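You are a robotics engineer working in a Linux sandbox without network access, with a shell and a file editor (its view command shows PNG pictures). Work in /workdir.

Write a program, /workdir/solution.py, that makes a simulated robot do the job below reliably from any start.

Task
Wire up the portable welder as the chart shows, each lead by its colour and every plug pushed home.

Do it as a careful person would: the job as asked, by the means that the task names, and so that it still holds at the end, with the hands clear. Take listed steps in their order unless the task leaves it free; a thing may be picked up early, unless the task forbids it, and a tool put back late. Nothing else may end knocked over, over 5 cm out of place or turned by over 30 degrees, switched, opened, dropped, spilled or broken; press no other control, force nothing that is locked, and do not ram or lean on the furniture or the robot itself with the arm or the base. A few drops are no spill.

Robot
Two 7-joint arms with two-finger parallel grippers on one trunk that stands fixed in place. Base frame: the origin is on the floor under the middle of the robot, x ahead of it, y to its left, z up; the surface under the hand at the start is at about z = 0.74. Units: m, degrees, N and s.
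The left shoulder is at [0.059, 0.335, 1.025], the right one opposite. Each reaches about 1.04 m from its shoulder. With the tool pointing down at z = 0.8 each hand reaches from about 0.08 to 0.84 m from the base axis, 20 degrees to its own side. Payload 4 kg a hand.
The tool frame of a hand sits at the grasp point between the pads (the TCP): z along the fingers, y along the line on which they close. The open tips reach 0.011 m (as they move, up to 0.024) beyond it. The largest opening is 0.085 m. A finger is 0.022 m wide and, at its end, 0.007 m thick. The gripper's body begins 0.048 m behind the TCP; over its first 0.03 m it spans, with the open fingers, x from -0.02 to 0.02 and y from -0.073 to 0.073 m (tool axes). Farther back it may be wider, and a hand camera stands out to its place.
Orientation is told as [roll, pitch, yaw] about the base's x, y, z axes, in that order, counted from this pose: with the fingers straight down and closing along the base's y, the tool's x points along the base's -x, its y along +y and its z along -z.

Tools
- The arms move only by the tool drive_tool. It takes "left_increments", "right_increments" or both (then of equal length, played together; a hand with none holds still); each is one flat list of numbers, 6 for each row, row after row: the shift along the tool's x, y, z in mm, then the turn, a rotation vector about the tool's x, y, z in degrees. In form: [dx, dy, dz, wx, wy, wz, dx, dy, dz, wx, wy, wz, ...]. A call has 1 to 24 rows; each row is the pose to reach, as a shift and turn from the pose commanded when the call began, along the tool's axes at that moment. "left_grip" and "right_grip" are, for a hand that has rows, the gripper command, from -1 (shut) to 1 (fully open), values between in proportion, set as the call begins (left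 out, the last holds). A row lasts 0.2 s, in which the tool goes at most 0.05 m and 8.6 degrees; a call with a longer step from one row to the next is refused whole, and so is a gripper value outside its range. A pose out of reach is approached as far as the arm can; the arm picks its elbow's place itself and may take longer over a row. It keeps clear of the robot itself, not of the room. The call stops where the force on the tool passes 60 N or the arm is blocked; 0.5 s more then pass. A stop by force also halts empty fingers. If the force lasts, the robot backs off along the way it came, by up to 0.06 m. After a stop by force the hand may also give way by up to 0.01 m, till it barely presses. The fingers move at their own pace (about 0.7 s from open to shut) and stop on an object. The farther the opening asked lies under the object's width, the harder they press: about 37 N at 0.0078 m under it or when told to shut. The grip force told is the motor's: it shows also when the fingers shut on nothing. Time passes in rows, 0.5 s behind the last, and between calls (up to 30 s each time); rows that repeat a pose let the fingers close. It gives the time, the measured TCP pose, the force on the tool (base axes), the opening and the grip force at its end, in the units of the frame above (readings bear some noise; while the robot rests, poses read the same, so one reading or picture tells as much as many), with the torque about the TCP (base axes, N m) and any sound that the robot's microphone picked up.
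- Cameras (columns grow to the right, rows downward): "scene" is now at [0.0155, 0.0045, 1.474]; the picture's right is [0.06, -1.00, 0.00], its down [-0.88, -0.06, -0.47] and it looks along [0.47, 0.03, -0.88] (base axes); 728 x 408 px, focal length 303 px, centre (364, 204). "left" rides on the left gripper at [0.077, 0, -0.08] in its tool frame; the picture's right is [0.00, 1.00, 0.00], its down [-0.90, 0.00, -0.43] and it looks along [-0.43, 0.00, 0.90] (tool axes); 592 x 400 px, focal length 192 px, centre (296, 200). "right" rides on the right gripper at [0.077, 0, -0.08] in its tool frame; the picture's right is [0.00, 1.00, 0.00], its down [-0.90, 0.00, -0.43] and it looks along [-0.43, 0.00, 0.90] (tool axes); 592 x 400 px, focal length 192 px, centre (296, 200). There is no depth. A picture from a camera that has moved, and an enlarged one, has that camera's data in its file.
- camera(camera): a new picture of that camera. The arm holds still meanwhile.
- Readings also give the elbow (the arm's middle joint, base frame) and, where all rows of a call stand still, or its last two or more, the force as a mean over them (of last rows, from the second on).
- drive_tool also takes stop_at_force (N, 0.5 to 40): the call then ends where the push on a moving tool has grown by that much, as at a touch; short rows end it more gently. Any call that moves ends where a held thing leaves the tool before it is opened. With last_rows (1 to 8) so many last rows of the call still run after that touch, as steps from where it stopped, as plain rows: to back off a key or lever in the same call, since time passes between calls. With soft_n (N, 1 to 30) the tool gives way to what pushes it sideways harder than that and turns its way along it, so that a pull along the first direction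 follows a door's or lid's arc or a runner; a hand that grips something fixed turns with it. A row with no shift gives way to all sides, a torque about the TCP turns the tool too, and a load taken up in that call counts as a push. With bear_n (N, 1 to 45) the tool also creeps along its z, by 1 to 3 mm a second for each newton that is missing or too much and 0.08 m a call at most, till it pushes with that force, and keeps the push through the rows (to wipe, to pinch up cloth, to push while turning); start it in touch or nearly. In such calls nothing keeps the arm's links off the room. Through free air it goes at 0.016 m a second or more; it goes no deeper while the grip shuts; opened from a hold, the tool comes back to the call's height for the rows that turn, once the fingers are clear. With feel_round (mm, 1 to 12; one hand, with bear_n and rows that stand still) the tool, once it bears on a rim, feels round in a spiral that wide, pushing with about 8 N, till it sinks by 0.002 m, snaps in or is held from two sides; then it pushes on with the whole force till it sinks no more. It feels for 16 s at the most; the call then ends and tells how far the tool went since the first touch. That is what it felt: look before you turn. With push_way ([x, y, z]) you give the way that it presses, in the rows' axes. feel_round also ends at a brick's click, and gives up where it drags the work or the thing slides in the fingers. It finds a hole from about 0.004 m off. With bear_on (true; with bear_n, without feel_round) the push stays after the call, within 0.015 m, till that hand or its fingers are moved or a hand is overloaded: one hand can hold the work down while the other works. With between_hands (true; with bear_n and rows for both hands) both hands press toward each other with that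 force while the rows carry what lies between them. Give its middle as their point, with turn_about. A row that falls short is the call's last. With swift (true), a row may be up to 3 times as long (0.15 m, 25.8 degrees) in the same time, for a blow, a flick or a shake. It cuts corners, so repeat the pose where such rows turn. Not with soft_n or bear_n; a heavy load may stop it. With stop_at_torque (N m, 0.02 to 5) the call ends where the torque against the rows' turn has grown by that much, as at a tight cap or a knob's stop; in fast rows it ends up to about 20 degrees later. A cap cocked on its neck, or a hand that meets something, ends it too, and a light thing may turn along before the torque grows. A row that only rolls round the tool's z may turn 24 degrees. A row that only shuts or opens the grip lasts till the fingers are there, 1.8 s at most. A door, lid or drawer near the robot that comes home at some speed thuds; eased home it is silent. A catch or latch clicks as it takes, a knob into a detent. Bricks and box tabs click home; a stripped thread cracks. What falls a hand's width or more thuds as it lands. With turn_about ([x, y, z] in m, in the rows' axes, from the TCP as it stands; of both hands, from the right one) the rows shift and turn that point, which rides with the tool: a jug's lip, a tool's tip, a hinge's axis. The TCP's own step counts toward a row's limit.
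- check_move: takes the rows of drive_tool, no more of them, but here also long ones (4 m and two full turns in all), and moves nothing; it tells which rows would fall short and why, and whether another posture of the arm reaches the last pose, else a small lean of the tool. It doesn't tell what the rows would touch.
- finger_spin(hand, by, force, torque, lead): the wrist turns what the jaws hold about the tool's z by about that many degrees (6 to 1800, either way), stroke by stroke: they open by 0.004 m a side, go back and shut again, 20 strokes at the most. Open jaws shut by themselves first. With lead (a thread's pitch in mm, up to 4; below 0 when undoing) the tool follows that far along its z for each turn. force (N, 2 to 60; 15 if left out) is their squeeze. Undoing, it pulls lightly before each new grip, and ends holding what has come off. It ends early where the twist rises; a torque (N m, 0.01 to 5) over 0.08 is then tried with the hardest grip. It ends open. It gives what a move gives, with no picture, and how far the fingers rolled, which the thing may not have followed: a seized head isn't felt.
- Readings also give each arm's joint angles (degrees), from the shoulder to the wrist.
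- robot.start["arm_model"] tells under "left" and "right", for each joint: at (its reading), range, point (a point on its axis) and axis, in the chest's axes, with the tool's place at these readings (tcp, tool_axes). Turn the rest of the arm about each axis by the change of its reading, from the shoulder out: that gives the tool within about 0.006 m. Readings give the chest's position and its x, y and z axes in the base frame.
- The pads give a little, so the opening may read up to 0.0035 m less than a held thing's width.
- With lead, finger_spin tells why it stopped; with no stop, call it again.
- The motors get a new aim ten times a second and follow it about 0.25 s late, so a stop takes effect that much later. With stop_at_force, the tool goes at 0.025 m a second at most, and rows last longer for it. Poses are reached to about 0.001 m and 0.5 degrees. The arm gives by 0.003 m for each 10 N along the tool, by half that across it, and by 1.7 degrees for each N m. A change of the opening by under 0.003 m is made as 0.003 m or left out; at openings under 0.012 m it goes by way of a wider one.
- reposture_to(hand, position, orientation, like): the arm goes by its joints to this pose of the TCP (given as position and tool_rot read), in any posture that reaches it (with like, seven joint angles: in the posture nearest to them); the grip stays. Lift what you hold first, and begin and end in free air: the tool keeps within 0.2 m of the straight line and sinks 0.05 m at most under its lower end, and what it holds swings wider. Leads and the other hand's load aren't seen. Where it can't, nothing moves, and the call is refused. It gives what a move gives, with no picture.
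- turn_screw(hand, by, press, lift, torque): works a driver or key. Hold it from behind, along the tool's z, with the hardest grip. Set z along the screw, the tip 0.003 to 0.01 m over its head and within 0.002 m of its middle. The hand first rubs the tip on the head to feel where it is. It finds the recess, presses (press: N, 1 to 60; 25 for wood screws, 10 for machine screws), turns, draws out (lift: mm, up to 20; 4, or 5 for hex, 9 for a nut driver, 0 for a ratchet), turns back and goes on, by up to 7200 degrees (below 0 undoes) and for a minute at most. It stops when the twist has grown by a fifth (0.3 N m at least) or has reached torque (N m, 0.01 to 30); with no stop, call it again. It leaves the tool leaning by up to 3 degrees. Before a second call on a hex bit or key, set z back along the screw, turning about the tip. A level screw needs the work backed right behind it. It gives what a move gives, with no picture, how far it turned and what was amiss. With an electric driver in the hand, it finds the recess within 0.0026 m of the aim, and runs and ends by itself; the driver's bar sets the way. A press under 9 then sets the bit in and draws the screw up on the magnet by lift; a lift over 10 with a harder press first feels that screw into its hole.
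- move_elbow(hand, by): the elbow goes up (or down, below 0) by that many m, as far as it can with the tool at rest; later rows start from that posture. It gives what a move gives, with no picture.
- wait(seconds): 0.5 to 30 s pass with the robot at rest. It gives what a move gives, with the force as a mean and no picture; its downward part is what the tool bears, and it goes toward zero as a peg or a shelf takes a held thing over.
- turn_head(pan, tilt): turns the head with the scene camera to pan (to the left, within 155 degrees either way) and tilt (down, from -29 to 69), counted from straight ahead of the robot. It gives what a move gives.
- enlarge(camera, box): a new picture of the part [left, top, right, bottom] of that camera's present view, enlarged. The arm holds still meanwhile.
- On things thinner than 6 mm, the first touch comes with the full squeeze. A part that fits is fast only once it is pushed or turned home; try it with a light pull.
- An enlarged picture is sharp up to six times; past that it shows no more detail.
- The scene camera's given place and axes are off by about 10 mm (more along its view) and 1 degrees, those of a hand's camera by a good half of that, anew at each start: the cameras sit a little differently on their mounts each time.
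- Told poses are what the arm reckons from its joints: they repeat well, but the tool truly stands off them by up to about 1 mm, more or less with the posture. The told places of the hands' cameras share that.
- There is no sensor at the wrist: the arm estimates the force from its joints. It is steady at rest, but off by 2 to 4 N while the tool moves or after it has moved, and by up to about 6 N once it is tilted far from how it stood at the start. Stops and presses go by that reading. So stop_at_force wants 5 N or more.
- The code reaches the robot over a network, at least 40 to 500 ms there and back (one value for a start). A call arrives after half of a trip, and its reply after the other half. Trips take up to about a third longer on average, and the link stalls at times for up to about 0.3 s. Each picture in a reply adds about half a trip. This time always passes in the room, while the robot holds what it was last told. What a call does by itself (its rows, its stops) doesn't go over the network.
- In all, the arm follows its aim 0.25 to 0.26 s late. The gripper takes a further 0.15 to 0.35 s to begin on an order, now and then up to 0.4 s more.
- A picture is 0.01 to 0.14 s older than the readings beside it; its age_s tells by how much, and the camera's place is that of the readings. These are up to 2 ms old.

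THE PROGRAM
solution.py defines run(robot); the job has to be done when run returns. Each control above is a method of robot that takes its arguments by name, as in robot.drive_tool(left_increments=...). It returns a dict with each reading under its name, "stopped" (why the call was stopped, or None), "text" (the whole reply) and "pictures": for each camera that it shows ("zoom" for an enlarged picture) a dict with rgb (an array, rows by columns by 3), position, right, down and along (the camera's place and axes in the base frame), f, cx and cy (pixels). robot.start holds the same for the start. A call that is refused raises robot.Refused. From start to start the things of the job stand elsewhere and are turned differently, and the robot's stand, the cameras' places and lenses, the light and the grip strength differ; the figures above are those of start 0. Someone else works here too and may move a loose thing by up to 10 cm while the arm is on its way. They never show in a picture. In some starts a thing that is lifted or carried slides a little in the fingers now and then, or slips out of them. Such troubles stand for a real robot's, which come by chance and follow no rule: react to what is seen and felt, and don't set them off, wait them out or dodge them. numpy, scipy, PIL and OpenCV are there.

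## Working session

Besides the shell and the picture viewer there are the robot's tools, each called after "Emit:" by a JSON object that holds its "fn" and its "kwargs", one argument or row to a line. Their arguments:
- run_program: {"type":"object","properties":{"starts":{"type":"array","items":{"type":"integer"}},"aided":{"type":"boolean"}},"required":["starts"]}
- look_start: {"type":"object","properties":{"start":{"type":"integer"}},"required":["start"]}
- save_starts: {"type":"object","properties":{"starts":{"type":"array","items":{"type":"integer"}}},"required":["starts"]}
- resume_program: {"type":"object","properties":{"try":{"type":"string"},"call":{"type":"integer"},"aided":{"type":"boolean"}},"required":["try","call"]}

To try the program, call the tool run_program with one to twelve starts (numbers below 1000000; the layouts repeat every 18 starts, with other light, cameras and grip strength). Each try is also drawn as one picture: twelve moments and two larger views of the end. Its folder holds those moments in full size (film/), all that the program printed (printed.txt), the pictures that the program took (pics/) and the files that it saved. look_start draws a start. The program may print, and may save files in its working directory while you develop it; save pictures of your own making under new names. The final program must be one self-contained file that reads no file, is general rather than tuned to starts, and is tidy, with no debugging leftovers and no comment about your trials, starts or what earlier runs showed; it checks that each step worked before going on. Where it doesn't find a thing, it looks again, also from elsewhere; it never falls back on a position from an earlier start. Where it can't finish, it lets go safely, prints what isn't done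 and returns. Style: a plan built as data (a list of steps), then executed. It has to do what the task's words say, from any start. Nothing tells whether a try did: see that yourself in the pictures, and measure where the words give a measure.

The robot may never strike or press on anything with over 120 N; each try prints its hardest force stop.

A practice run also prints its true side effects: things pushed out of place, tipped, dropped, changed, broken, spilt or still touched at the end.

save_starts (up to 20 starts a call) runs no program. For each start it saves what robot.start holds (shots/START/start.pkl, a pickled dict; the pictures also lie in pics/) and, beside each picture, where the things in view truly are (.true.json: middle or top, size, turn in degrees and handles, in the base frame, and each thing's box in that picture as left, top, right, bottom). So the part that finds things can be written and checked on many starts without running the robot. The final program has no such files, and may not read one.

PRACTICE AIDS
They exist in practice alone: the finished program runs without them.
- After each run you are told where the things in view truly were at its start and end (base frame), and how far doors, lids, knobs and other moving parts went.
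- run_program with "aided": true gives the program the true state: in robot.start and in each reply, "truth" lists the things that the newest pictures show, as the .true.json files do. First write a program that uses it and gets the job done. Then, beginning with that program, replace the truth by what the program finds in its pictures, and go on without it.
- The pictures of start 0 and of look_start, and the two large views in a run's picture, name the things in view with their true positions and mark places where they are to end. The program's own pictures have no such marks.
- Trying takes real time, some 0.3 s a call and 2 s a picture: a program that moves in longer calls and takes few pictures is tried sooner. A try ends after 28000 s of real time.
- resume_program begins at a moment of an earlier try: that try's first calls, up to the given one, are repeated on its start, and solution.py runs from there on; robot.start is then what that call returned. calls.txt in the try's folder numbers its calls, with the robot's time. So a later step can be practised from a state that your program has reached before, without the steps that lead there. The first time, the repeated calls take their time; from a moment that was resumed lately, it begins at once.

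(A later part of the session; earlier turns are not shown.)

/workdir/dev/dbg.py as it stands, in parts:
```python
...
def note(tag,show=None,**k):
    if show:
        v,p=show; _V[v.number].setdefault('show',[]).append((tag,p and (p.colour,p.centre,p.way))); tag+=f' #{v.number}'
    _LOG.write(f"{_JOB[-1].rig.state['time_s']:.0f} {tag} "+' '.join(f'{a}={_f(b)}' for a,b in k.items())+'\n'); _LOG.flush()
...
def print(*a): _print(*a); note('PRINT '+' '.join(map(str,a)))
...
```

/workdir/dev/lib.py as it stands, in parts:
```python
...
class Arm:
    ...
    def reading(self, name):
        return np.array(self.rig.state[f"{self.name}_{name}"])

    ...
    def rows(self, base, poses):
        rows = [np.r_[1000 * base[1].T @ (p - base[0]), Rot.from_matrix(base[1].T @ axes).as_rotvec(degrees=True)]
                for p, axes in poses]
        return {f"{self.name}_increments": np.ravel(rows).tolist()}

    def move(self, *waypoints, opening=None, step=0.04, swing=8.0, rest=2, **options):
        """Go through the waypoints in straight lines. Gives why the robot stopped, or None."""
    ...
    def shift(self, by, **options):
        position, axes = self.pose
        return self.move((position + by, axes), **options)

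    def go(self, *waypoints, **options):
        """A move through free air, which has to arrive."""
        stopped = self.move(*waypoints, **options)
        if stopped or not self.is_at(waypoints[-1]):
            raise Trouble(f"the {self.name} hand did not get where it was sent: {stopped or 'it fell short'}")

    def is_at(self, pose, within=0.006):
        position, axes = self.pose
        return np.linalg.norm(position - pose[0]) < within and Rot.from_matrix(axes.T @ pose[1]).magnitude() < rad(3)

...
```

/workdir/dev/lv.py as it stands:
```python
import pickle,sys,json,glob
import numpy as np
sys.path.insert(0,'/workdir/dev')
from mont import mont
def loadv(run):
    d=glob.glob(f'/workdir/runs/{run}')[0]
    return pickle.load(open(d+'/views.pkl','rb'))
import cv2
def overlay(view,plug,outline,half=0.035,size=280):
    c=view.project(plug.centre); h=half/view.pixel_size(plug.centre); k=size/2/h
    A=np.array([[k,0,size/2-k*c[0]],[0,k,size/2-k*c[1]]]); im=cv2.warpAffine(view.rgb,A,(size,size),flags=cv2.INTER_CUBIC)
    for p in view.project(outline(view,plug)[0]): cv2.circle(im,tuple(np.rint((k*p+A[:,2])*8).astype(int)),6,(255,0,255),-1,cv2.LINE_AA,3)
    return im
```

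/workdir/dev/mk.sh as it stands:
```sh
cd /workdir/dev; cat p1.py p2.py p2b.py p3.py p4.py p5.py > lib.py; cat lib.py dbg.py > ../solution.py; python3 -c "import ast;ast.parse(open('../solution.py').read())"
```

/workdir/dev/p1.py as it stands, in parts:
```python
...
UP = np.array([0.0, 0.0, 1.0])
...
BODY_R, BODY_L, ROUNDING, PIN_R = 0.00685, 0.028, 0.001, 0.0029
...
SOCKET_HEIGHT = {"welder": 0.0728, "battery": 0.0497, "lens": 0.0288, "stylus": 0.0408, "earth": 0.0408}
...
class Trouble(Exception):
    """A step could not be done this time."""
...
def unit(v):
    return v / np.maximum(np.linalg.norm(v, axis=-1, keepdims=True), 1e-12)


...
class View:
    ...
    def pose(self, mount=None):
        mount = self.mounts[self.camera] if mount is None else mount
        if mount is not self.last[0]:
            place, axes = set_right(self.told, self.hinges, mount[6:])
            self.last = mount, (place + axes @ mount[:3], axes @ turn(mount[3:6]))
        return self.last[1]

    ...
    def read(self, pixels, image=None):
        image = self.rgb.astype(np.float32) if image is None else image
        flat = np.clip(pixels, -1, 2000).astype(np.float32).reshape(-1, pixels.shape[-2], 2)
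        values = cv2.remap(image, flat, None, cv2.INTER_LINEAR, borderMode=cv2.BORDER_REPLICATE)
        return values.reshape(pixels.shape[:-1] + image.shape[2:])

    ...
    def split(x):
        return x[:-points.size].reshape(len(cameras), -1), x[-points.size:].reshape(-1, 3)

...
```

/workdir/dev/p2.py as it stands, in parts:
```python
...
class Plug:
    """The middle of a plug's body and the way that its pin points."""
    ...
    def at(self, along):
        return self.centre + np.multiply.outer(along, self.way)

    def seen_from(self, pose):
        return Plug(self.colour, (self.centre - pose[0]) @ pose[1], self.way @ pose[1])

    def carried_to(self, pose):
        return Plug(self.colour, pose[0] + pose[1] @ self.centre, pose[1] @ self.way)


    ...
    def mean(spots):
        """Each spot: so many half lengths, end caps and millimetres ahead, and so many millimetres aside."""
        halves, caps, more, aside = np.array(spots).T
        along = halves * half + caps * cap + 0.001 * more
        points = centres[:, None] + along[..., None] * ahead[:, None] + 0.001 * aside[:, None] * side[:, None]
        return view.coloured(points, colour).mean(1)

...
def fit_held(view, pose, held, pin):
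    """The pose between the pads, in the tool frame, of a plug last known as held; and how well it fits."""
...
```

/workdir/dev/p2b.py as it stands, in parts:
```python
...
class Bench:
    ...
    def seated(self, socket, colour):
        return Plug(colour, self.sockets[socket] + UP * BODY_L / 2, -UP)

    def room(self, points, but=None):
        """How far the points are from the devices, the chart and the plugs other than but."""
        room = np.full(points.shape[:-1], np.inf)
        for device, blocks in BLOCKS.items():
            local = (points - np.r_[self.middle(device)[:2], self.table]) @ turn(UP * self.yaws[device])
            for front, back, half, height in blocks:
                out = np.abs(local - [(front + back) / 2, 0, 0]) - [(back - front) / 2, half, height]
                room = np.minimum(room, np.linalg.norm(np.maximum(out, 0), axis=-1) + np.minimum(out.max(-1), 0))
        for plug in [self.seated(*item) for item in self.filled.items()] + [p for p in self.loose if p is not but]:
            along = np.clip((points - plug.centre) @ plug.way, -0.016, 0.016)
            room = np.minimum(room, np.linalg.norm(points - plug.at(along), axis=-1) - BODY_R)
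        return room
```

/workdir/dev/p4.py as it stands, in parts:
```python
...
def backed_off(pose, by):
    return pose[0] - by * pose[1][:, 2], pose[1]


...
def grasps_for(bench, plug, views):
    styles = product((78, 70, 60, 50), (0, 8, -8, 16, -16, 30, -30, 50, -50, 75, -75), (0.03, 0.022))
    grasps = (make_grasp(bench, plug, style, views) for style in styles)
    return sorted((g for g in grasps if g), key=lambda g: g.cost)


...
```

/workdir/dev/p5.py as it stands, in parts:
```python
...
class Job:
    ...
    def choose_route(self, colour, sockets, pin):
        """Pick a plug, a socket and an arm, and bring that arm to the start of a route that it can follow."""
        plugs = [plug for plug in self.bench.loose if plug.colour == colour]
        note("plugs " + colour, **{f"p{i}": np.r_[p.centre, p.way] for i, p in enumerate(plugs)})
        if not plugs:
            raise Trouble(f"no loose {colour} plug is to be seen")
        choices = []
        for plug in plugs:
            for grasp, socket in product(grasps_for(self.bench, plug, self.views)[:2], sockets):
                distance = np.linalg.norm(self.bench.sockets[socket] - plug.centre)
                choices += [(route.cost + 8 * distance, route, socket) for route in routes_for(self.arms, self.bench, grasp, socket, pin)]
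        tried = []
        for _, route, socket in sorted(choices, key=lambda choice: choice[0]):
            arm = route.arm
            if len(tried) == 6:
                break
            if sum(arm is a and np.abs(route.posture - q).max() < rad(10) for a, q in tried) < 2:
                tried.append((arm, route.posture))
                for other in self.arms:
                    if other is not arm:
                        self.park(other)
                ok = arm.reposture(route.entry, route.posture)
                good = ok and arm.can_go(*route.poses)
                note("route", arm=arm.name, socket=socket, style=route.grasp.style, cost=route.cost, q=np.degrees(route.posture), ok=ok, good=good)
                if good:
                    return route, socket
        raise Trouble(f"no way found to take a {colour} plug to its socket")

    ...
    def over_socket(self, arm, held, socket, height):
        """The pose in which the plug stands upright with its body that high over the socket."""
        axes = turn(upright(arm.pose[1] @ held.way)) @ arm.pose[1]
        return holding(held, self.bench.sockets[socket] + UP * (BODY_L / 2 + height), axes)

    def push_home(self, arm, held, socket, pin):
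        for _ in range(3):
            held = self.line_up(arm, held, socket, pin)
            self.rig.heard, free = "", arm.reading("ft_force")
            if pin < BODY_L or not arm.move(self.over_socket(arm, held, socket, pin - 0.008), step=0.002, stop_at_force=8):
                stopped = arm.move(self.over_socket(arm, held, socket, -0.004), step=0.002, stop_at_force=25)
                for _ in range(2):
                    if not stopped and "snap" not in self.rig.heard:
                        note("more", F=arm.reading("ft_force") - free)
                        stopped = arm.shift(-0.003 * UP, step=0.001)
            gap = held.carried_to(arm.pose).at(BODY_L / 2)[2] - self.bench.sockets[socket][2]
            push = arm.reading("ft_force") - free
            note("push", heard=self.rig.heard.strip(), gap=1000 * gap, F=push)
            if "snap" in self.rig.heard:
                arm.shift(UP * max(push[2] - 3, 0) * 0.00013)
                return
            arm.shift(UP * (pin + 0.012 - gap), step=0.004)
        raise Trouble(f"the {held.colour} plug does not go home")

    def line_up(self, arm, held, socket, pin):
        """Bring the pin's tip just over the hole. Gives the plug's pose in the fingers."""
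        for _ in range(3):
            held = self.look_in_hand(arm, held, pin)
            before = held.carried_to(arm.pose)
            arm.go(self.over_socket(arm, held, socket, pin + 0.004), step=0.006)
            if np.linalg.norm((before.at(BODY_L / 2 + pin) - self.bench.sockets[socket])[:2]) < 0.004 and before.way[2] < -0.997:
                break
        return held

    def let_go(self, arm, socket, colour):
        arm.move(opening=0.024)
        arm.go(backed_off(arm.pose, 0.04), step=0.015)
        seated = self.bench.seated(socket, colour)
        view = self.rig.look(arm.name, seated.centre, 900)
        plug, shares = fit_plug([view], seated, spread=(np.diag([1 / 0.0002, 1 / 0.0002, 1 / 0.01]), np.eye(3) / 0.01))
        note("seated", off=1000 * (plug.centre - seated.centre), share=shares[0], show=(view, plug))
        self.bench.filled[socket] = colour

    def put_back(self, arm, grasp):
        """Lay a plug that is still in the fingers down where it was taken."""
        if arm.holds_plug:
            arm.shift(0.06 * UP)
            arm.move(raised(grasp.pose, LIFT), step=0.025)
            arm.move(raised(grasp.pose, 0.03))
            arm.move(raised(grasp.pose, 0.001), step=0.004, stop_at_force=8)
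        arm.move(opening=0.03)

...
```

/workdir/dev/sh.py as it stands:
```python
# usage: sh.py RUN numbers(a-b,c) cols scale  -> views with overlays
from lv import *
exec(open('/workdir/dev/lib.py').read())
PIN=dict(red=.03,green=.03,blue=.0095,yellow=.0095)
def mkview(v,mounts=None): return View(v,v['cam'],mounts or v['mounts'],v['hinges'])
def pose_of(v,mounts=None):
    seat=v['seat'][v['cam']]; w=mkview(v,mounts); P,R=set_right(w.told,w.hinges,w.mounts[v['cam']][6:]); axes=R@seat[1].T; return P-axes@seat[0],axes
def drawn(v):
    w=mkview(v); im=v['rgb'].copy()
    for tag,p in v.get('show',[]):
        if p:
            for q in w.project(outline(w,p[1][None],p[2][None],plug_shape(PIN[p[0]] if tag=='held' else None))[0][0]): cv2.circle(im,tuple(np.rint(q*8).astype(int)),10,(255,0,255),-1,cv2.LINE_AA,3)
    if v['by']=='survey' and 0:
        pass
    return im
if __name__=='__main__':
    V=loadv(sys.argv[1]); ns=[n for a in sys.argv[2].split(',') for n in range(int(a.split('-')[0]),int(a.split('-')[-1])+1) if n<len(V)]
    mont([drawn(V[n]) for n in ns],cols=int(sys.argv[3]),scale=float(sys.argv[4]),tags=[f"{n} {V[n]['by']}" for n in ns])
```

```bash
cd /workdir/dev; cat > lg.py <<'E'
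# lg.py RUN [full]: short log
import sys,glob,re
for d in sorted(glob.glob(f'/workdir/runs/{sys.argv[1]}*')):
    print('==',d.split('/')[-1])
    for l in open(d+'/log.txt'):
        t=l.split()
        if len(sys.argv)>2:
            if re.search(sys.argv[2],l): print(l.rstrip()[:190])
        elif len(t)>1 and t[1] not in('bench','chart','expect','carried','socket','held','close','grip'): print(l.rstrip()[:170])
E
python3 lg.py 011
```

```text
== 011_start13
78 plugs blue p0=[0.454 -0.130 0.747 0.312 0.950 -0.005] p1=[0.415 -0.117 0.747 0.315 0.949 -0.008]
99 route arm=left socket=('welder', 0) style=(78, 0, 0.03) cost=1.0 q=[67 38 32 53 -19.1 93 67] ok=True good=True
107 touch short=[0.072 -0.336 -2.1] F=[-0.400 -0.100 0.200] stopped=False
124 hole #21 off=[-0.772 -0.938 -0.886] miss=0.065
130 more F=[-6.8 -0.500 15.0]
132 push heard=snap gap=-2.5 F=[-4.2 0.000 11.1]
137 seated #23 off=[0.044 -0.173 -0.586] share=0.755
152 plugs blue p0=[0.483 -0.086 0.756 -0.083 0.732 -0.676]
152 PRINT connect lens: no way found to take a blue plug to its socket
152 plugs blue p0=[0.483 -0.086 0.756 -0.086 0.739 -0.668]
152 PRINT connect lens: no way found to take a blue plug to its socket
152 plugs red p0=[0.391 0.081 0.747 -0.331 -0.943 -0.013] p1=[0.428 0.067 0.747 -0.326 -0.945 -0.006]
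167 route arm=right socket=('welder', 3) style=(78, 0, 0.022) cost=0.768 q=[71 36 41 59 -22.9 92 34] ok=True good=True
174 touch short=[0.314 0.387 0.145] F=[1.6 -1.0 5.2] stopped=False
189 hole #37 off=[0.512 -0.287 -0.105] miss=0.254
199 push heard=snap gap=1.3 F=[-6.0 0.000 12.2]
204 seated #39 off=[-0.043 -0.148 0.301] share=1.0
219 plugs red p0=[0.435 0.051 0.747 -0.639 -0.770 -0.008]
219 PRINT connect stylus: no way found to take a red plug to its socket
219 plugs red p0=[0.435 0.051 0.747 -0.639 -0.769 -0.002]
219 PRINT connect stylus: no way found to take a red plug to its socket
219 plugs yellow p0=[0.294 0.061 0.747 0.327 -0.945 -0.008] p1=[0.332 0.075 0.747 0.336 -0.942 -0.006]
235 route arm=right socket=('welder', 1) style=(78, 0, 0.03) cost=0.449 q=[67 26.6 15.5 70 -6.9 85 57] ok=True good=True
242 touch short=[-0.670 0.267 -0.344] F=[1.1 0.700 2.5] stopped=False
260 hole #53 off=[0.114 -0.583 1.1] miss=0.185
266 more F=[-2.8 1.0 11.5]
268 push heard=snap gap=-0.683 F=[-1.6 1.1 8.8]
274 seated #55 off=[-0.026 -0.201 -0.905] share=1.0
288 plugs yellow p0=[0.333 0.068 0.747 -0.922 -0.388 -0.003]
296 route arm=right socket=('battery', 0) style=(78, 0, 0.03) cost=0.823 q=[20.6 47 -81 68 47 99 -65] ok=True good=True
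303 touch short=[-0.109 0.064 -1.1] F=[0.200 -1.7 3.1] stopped=False
318 hole #63 off=[1.1 0.191 0.550] miss=0.063
324 more F=[-4.5 -6.1 11.2]
326 more F=[-5.8 -7.4 13.5]
328 push heard=snap gap=1.0 F=[-4.2 -5.6 13.2]
336 PRINT connect battery: the right hand did not get where it was sent: it fell short
343 plugs yellow p0=[0.478 0.291 0.806 -0.011 0.014 -1.000]
343 PRINT connect battery: no way found to take a yellow plug to its socket
343 plugs green p0=[0.311 -0.030 0.747 0.405 0.914 -0.012] p1=[0.348 -0.046 0.747 0.404 0.915 -0.004]
357 route arm=left socket=('welder', 2) style=(78, 0, 0.03) cost=0.870 q=[74 25.4 31 74 -12.9 84 70] ok=True good=True
365 touch short=[0.700 -0.460 -1.6] F=[-1.4 -0.300 0.800] stopped=False
382 hole #75 off=[-0.484 -0.503 -0.716] miss=0.058
388 push heard= gap=26.2 F=[-0.900 0.600 0.200]
395 push heard= gap=26.8 F=[-0.300 0.400 -1.7]
401 push heard= gap=27.5 F=[-0.800 0.700 0.700]
416 PRINT connect earth: the green plug does not go home
431 plugs green p0=[0.356 -0.041 0.752 0.652 0.741 0.162] p1=[0.309 -0.022 0.749 -0.853 0.489 0.183]
439 route arm=right socket=('welder', 2) style=(70, 0, 0.03) cost=1.1 q=[23.3 15.7 -28.1 88 7.4 79 -82] ok=True good=True
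447 touch short=[0.955 0.295 -1.0] F=[1.3 -1.2 2.2] stopped=False
462 hole #86 off=[0.330 0.227 0.981] miss=0.094
471 more F=[-0.900 -0.800 9.1]
473 push heard=snap gap=-1.3 F=[-0.600 0.000 10.0]
478 seated #88 off=[-0.090 -0.151 -0.644] share=0.673
489 plugs green p0=[0.326 -0.038 0.749 -0.205 0.978 0.047]
498 route arm=left socket=('earth', 0) style=(78, 0, 0.03) cost=0.929 q=[80 25.6 39 76 -16.0 84 37] ok=True good=True
505 touch short=[0.054 0.712 -1.1] F=[-1.6 0.300 -0.300] stopped=False
518 hole #96 off=[-0.848 -0.421 -0.703] miss=0.013
524 push heard= gap=27.5 F=[0.600 1.1 0.000]
531 push heard= gap=27.4 F=[0.400 0.000 2.1]
537 push heard= gap=26.1 F=[-0.100 0.800 -1.1]
555 PRINT connect earth: the green plug does not go home
571 PRINT filled 4
== 011_start9
75 plugs blue p0=[0.388 -0.074 0.747 0.145 0.989 0.015] p1=[0.344 -0.062 0.747 0.117 0.993 0.012]
91 route arm=left socket=('welder', 0) style=(70, 0, 0.03) cost=1.0 q=[27.2 40 -63 66 35 93 15.1] ok=True good=True
97 touch short=[0.740 -1.2 1.9] F=[1.7 -0.800 7.5] stopped=False
115 hole #21 off=[0.554 0.674 -0.137] miss=0.082
120 push heard=snap gap=0.530 F=[-0.900 0.700 10.3]
124 seated #23 off=[0.014 -0.030 -0.464] share=0.857
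135 plugs blue p0=[0.391 -0.073 0.749 -0.276 0.949 0.150]
142 route arm=right socket=('lens', 0) style=(78, 8, 0.03) cost=4.2 q=[-15.5 34 -84 88 34 88 -142] ok=True good=True
148 touch short=[-0.014 -0.268 -0.354] F=[0.200 -2.2 4.9] stopped=False
165 hole #31 off=[-0.015 0.117 0.405] miss=0.143
170 more F=[-4.4 -6.9 11.7]
172 more F=[-5.8 -8.9 15.7]
174 push heard=snap gap=-1.3 F=[-3.9 -8.0 12.6]
182 PRINT connect lens: the right hand did not get where it was sent: it fell short
188 plugs blue p0=[0.462 0.182 0.782 0.031 0.016 -0.999]
188 PRINT connect lens: no way found to take a blue plug to its socket
188 plugs red p0=[0.344 0.130 0.747 -0.020 -0.999 -0.028] p1=[0.384 0.129 0.747 -0.016 -1.000 -0.016]
200 route arm=right socket=('welder', 3) style=(78, 0, 0.022) cost=1.1 q=[73 37 37 56 -21.6 93 47] ok=True good=True
206 touch short=[0.054 0.958 -0.600] F=[-0.800 -0.100 1.5] stopped=False
221 hole #43 off=[-0.012 -0.045 -0.054] miss=0.006
230 push heard=snap gap=0.505 F=[0.600 -4.9 7.7]
234 seated #45 off=[0.033 0.139 0.281] share=1.0
250 plugs red p0=[0.319 0.093 0.749 -0.971 -0.163 -0.174]
257 route arm=left socket=('stylus', 0) style=(78, 0, 0.03) cost=1.4 q=[-13.8 19.8 -74 95 19.3 80 -72] ok=True good=True
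263 touch short=[0.770 -0.069 0.224] F=[0.100 0.100 -0.500] stopped=False
274 hole #53 off=[-6.1 16.3 -0.085] miss=0.089
283 more F=[2.0 2.9 8.9]
284 push heard=snap gap=0.555 F=[1.4 3.6 11.7]
289 seated #55 off=[0.014 -0.053 -0.325] share=1.0
300 plugs yellow p0=[0.271 0.177 0.747 0.422 -0.906 -0.032] p1=[0.307 0.194 0.747 0.425 -0.905 -0.015]
310 route arm=right socket=('battery', 0) style=(78, 0, 0.022) cost=1.1 q=[74 35 16.8 56 -9.6 90 55] ok=True good=True
316 touch short=[0.515 0.533 -0.794] F=[-0.300 -0.400 1.8] stopped=False
332 hole #63 off=[0.750 0.523 0.782] miss=0.004
337 more F=[-2.7 -5.0 8.3]
339 more F=[-3.9 -6.1 11.3]
340 push heard=snap gap=0.974 F=[-1.0 -5.1 10.1]
348 PRINT connect battery: the right hand did not get where it was sent: it fell short
361 plugs yellow p0=[0.290 0.199 0.747 -0.815 -0.579 0.011] p1=[0.514 0.286 0.804 -0.042 0.004 -0.999]
366 route arm=left socket=('welder', 1) style=(70, 0, 0.03) cost=1.2 q=[-1.5 -3.0 -23.3 107 -1.2 76 -57] ok=True good=True
373 touch short=[-0.548 -0.361 -0.706] F=[-0.300 -0.800 5.7] stopped=False
386 hole #72 off=[0.320 0.576 -0.073] miss=0.056
391 push heard=snap gap=1.6 F=[-1.8 -1.1 12.1]
396 seated #74 off=[-0.023 -0.013 0.055] share=1.0
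407 plugs yellow p0=[0.514 0.286 0.805 -0.052 -0.002 -0.999]
407 PRINT connect battery: no way found to take a yellow plug to its socket
407 plugs green p0=[0.391 0.030 0.747 -0.018 1.000 0.006] p1=[0.355 0.018 0.747 -0.039 0.999 -0.009]
416 route arm=right socket=('welder', 2) style=(78, 0, 0.022) cost=2.0 q=[36 19.3 -16.9 81 5.6 80 -141] ok=True good=True
423 touch short=[-0.058 0.050 -0.435] F=[1.0 -3.2 2.3] stopped=False
436 hole #85 off=[0.864 -0.537 -1.2] miss=0.033
444 push heard=snap gap=0.615 F=[-3.9 -3.0 8.9]
449 seated #87 off=[0.047 0.188 0.495] share=0.714
459 plugs green p0=[0.401 0.037 0.748 -0.453 0.880 -0.144]
466 route arm=left socket=('earth', 0) style=(78, 16, 0.022) cost=2.7 q=[71 22.1 41 81 -14.4 82 29.9] ok=True good=True
473 touch short=[0.165 -0.512 -0.588] F=[0.300 1.0 0.800] stopped=False
486 hole #95 off=[0.644 -0.223 0.171] miss=0.106
494 more F=[-0.100 2.3 7.6]
496 push heard=snap gap=0.278 F=[-0.600 2.8 8.5]
501 seated #97 off=[-0.033 -0.121 -0.517] share=0.816
517 PRINT filled 6
```

View /workdir/runs/011_start9/film.png

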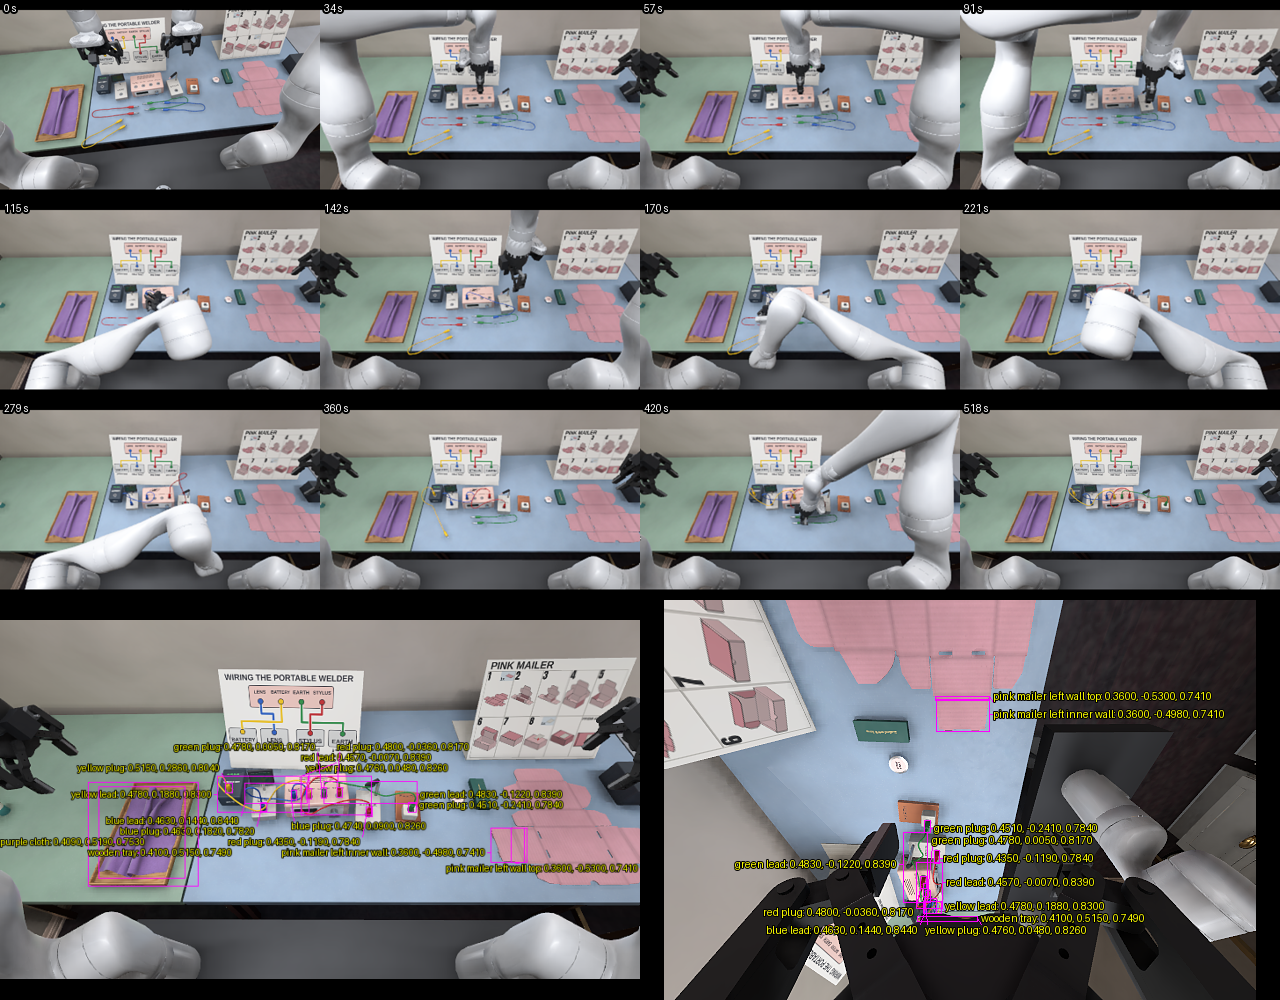

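```bash
cd /workdir/dev; python3 lg.py 011_start13 'held #(7[2-9]|9[4-9])|socket #(7|9)' ; cat > tr.py <<'E'
from sh import *
V=loadv(sys.argv[1]); last={}
for n,v in enumerate(V):
    T=v.get('truth') or []; T=T['things'] if isinstance(T,dict) else T
    for x in T:
        if any(k in x['name'] for k in('stand','welder','block','pack')) and 'yaw' in x:
            p=np.r_[x['centre'],x['yaw']/1000]
            if x['name'] in last and np.abs(p-last[x['name']][0]).max()>0.0015: print(x['name'],'moved between view',last[x['name']][1],'and',n,v['by'],round(v['t']),last[x['name']][0],p)
            last[x['name']]=(p,n)
E
python3 tr.py 011_start9; python3 tr.py 011_start13; python3 sh.py 011_start13 75,76,77,96,97,98 3 0.9
```

```text
== 011_start13
368 held #72 at=[-5.0 -0.157 19.0] by=[-0.178 -0.157 -0.703] slant=77 wy=-0.001 support=0.629
378 held #73 at=[-5.3 -0.161 19.4] by=[-0.267 -0.004 0.384] slant=77 wy=-0.002 support=0.628
378 socket #74 off=[-0.989 -0.914 0.000]
382 held #76 at=[-5.3 -0.094 19.4] by=[-0.007 0.067 0.036] slant=77 wy=-0.003 support=0.602
390 held #77 at=[-5.0 -0.154 19.1] by=[0.305 -0.060 -0.331] slant=77 wy=-0.001 support=0.568
397 held #78 at=[-4.9 -0.161 19.0] by=[0.095 -0.006 -0.123] slant=77 wy=0.000 support=0.559
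514 held #94 at=[-5.9 -0.126 19.9] by=[-0.348 0.009 0.458] slant=79 wy=-0.004 support=0.614
514 socket #95 off=[-1.3 -0.013 0.000]
518 held #97 at=[-4.9 -0.169 18.7] by=[1.0 -0.043 -1.1] slant=78 wy=-0.006 support=0.646
526 held #98 at=[-5.1 -0.177 18.9] by=[-0.223 -0.007 0.191] slant=78 wy=-0.002 support=0.598
532 held #99 at=[-5.7 -0.213 19.7] by=[-0.620 -0.037 0.770] slant=79 wy=-0.002 support=0.594
stylus stand moved between view 27 and 28 look_in_hand 153 [ 0.472 -0.13   0.797 -0.081] [ 0.47  -0.128  0.797 -0.084]
stylus stand moved between view 28 and 29 look_in_hand 161 [ 0.47  -0.128  0.797 -0.084] [ 0.465 -0.122  0.797 -0.095]
```

View /workdir/v/a.png

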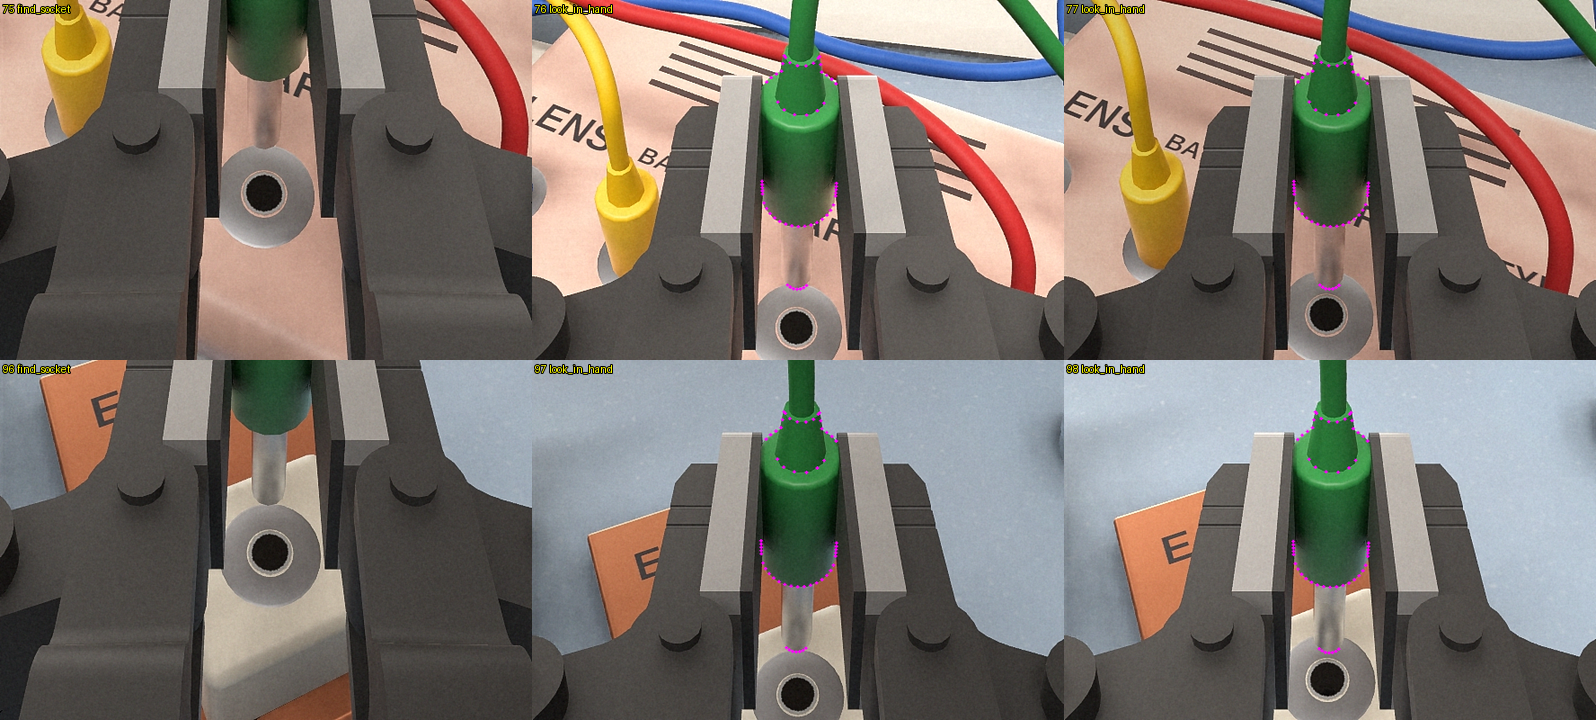

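```bash
cd /workdir/dev; cat > t19.py <<'E'
from sh import *
import glob
def things(v):
    T=v.get('truth') or []; return T['things'] if isinstance(T,dict) else T
def run(name,refit=False):
  V=loadv(name); out=[]
  for n,v in enumerate(V):
    if v['by']=='look_in_hand' and V[n-1]['by']=='find_socket':
        P=pose_of(v); rows=[]
        for k in (n-3,n):
            u=V[k]; c,ce,w=u['show'][0][1]; Q=pose_of(u); g=Plug(c,ce,w)
            if refit: g=fit_held(mkview(u),Q,g.seen_from(Q),PIN[c])[0].carried_to(Q)
            mid=g.at(0.01 if c in('red','green') else 0)
            x=min([x for x in things(u) if x['name']==c+' plug'],key=lambda x:np.linalg.norm(mid-x['centre']))
            rows.append(1000*(mid-x['centre']))
        e=np.mean(rows,0); S=v['bench']['sockets']; key=min(S,key=lambda k:np.linalg.norm((S[k]-ce)[:2]))
        se=np.array([np.nan,np.nan,1000*(S[key][2]-0.74-SOCKET_HEIGHT[key[0]])])
        for u in V[::-1]:
            x=[x for x in things(u) if x['name']==c+' plug' and np.linalg.norm((S[key]-x['centre'])[:2])<.004 and x['centre'][2]<S[key][2]+.016]
            if x: se[:2]=1000*(S[key]-x[0]['centre'])[:2]; break
        f=unit(P[1][:,2]*[1,1,0]); print(name,n,v['cam'][0],c,key,'plug ahead,up',round(e@f,1),round(e[2],1),' socket',round(se@f,1),round(se[2],1),' rel up',round(e[2]-se[2],1)); out.append(e[2]-se[2])
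  return out
if __name__=='__main__':
  for r in sys.argv[2:]: run(r,sys.argv[1]=='1')
E
python3 t19.py 0 011_start13 011_start9
```

```text
011_start13 22 l blue ('welder', 0) plug ahead,up 0.6 -1.0  socket -0.5 -0.4  rel up -0.7
011_start13 38 r red ('welder', 3) plug ahead,up 0.6 1.3  socket 1.8 -0.0  rel up 1.3
011_start13 54 r yellow ('welder', 1) plug ahead,up 1.3 1.2  socket 1.5 1.4  rel up -0.1
011_start13 64 r yellow ('battery', 0) plug ahead,up 0.4 2.1  socket 1.3 1.9  rel up 0.3
011_start13 76 l green ('welder', 2) plug ahead,up 0.2 0.4  socket 0.6 -0.5  rel up 0.9
011_start13 87 r green ('welder', 2) plug ahead,up 1.0 0.4  socket 1.0 0.5  rel up -0.1
011_start13 97 l green ('earth', 0) plug ahead,up 0.6 -0.4  socket nan -1.1  rel up 0.7
011_start9 22 l blue ('welder', 0) plug ahead,up 0.1 0.1  socket -0.1 -0.7  rel up 0.8
011_start9 32 r blue ('lens', 0) plug ahead,up -0.2 -1.1  socket -0.7 -0.3  rel up -0.8
011_start9 44 r red ('welder', 3) plug ahead,up -0.2 -0.6  socket -0.9 -0.5  rel up -0.1
011_start9 54 l red ('stylus', 0) plug ahead,up -0.3 1.0  socket 0.6 -0.5  rel up 1.5
011_start9 64 r yellow ('battery', 0) plug ahead,up -1.0 -0.0  socket -0.6 -0.4  rel up 0.3
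011_start9 73 l yellow ('welder', 1) plug ahead,up -0.6 1.0  socket -0.3 -0.6  rel up 1.6
011_start9 86 r green ('welder', 2) plug ahead,up 0.2 -0.7  socket -0.2 -1.7  rel up 1.0
011_start9 96 l green ('earth', 0) plug ahead,up -0.1 0.4  socket -0.1 -0.2  rel up 0.5
```

```bash
cd /workdir/dev; python3 sh.py 011_start9 24,26,27,28,29,33 3 0.85
```

```text
(no output)
```

View /workdir/v/a.png

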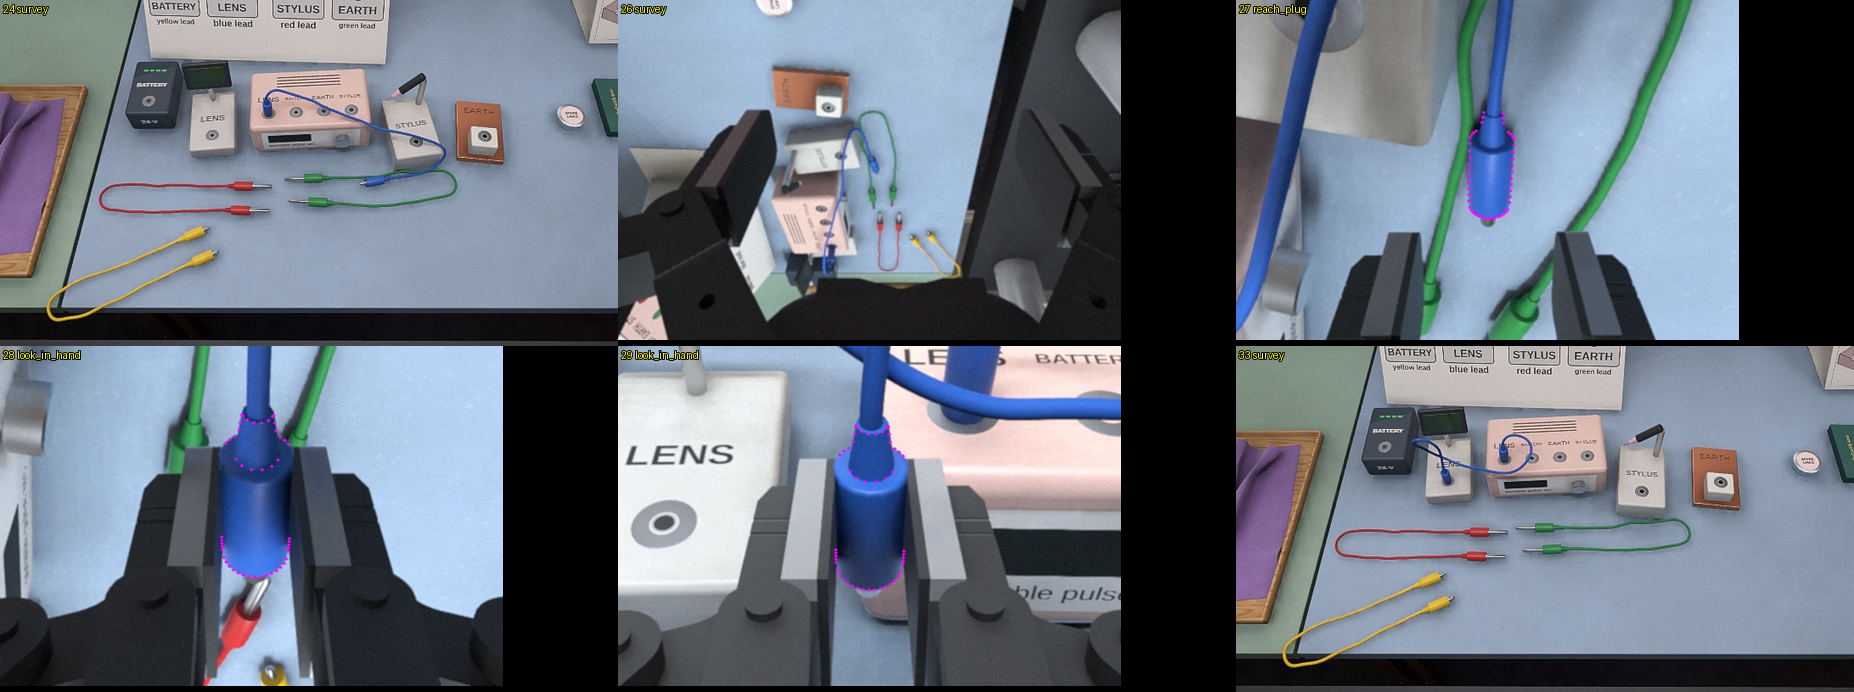

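```bash
cd /workdir/dev; python3 - <<'E'
s=open('p5.py').read()
a=s.index('    def push_home('); b=s.index('    def line_up(')
s=s[:a]+'''    def push_home(self, arm, held, socket, pin):
        def gap():
            return held.carried_to(arm.pose).at(BODY_L / 2)[2] - self.bench.sockets[socket][2]

        for _ in range(3):
            held = self.line_up(arm, held, socket, pin)
            self.rig.heard, free = "", arm.reading("ft_force")
            stopped = pin > BODY_L and arm.move(self.over_socket(arm, held, socket, pin - 0.008), step=0.002, stop_at_force=11)
            if stopped: note("early", gap=1000 * gap())
            if not stopped or gap() < pin - 0.001:
                stopped = arm.move(self.over_socket(arm, held, socket, -0.005), step=0.002, stop_at_force=26)
                for _ in range(3):
                    if not stopped and "snap" not in self.rig.heard and arm.reading("ft_force")[2] - free[2] < 24:
                        note("more", F=arm.reading("ft_force") - free, gap=1000 * gap())
                        stopped = arm.shift(-0.003 * UP, step=0.001)
            push = arm.reading("ft_force") - free
            note("push", heard=self.rig.heard.strip(), gap=1000 * gap(), F=push)
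            if "snap" in self.rig.heard:
                self.bench.filled[socket] = held.colour
                arm.shift(UP * max(push[2] - 3, 0) * 0.00013)
                return
            arm.shift(UP * (pin + 0.012 - gap()), step=0.004)
        raise Trouble(f"the {held.colour} plug does not go home")

'''+s[b:]
s=s.replace("        arm.go(backed_off(arm.pose, 0.04), step=0.015)\n","        goal = backed_off(arm.pose, 0.04)\n        st = arm.move(goal, step=0.015)\n        if not arm.is_at(goal): note('short', by=1000 * (arm.pose[0] - goal[0]), q=np.degrees(arm.joints), text=self.rig.state['text'][:300].replace('\\n', ' '))\n")
s=s.replace("        self.bench.filled[socket] = colour\n\n    def put_back","\n    def put_back")
s=s.replace('''        for plug in plugs:
            for grasp, socket in product(grasps_for(self.bench, plug, self.views)[:2], sockets):
                distance = np.linalg.norm(self.bench.sockets[socket] - plug.centre)
                choices += [(route.cost + 8 * distance, route, socket) for''','''        for plug in plugs:
            cramped = sum(max(0.1 - self.bench.room(other.centre, plugs), 0) for other in plugs if other is not plug)
            for grasp, socket in product(grasps_for(self.bench, plug, self.views)[:2], sockets):
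                distance = np.linalg.norm(self.bench.sockets[socket] - plug.centre)
                choices += [(route.cost + 8 * distance + 50 * cramped, route, socket) for''')
s=s.replace("self.bench.room(other.centre, plugs)","self.bench.device_room(other.centre)")
open('p5.py','w').write(s)
s=open('p2b.py').read()
s=s.replace('''    def room(self, points, but=None):
        """How far the points are from the devices, the chart and the plugs other than but."""
        room = np.full''','''    def device_room(self, points):
        """How far the points are from the devices and the chart."""
        room = np.full''')
s=s.replace('''        for plug in [self.seated(*item)''','''        return room

    def room(self, points, but=None):
        """How far the points are from the devices, the chart and the plugs other than but."""
        room = self.device_room(points)
        for plug in [self.seated(*item)''')
open('p2b.py','w').write(s)
E
sh mk.sh
```

```text
(no output)
```

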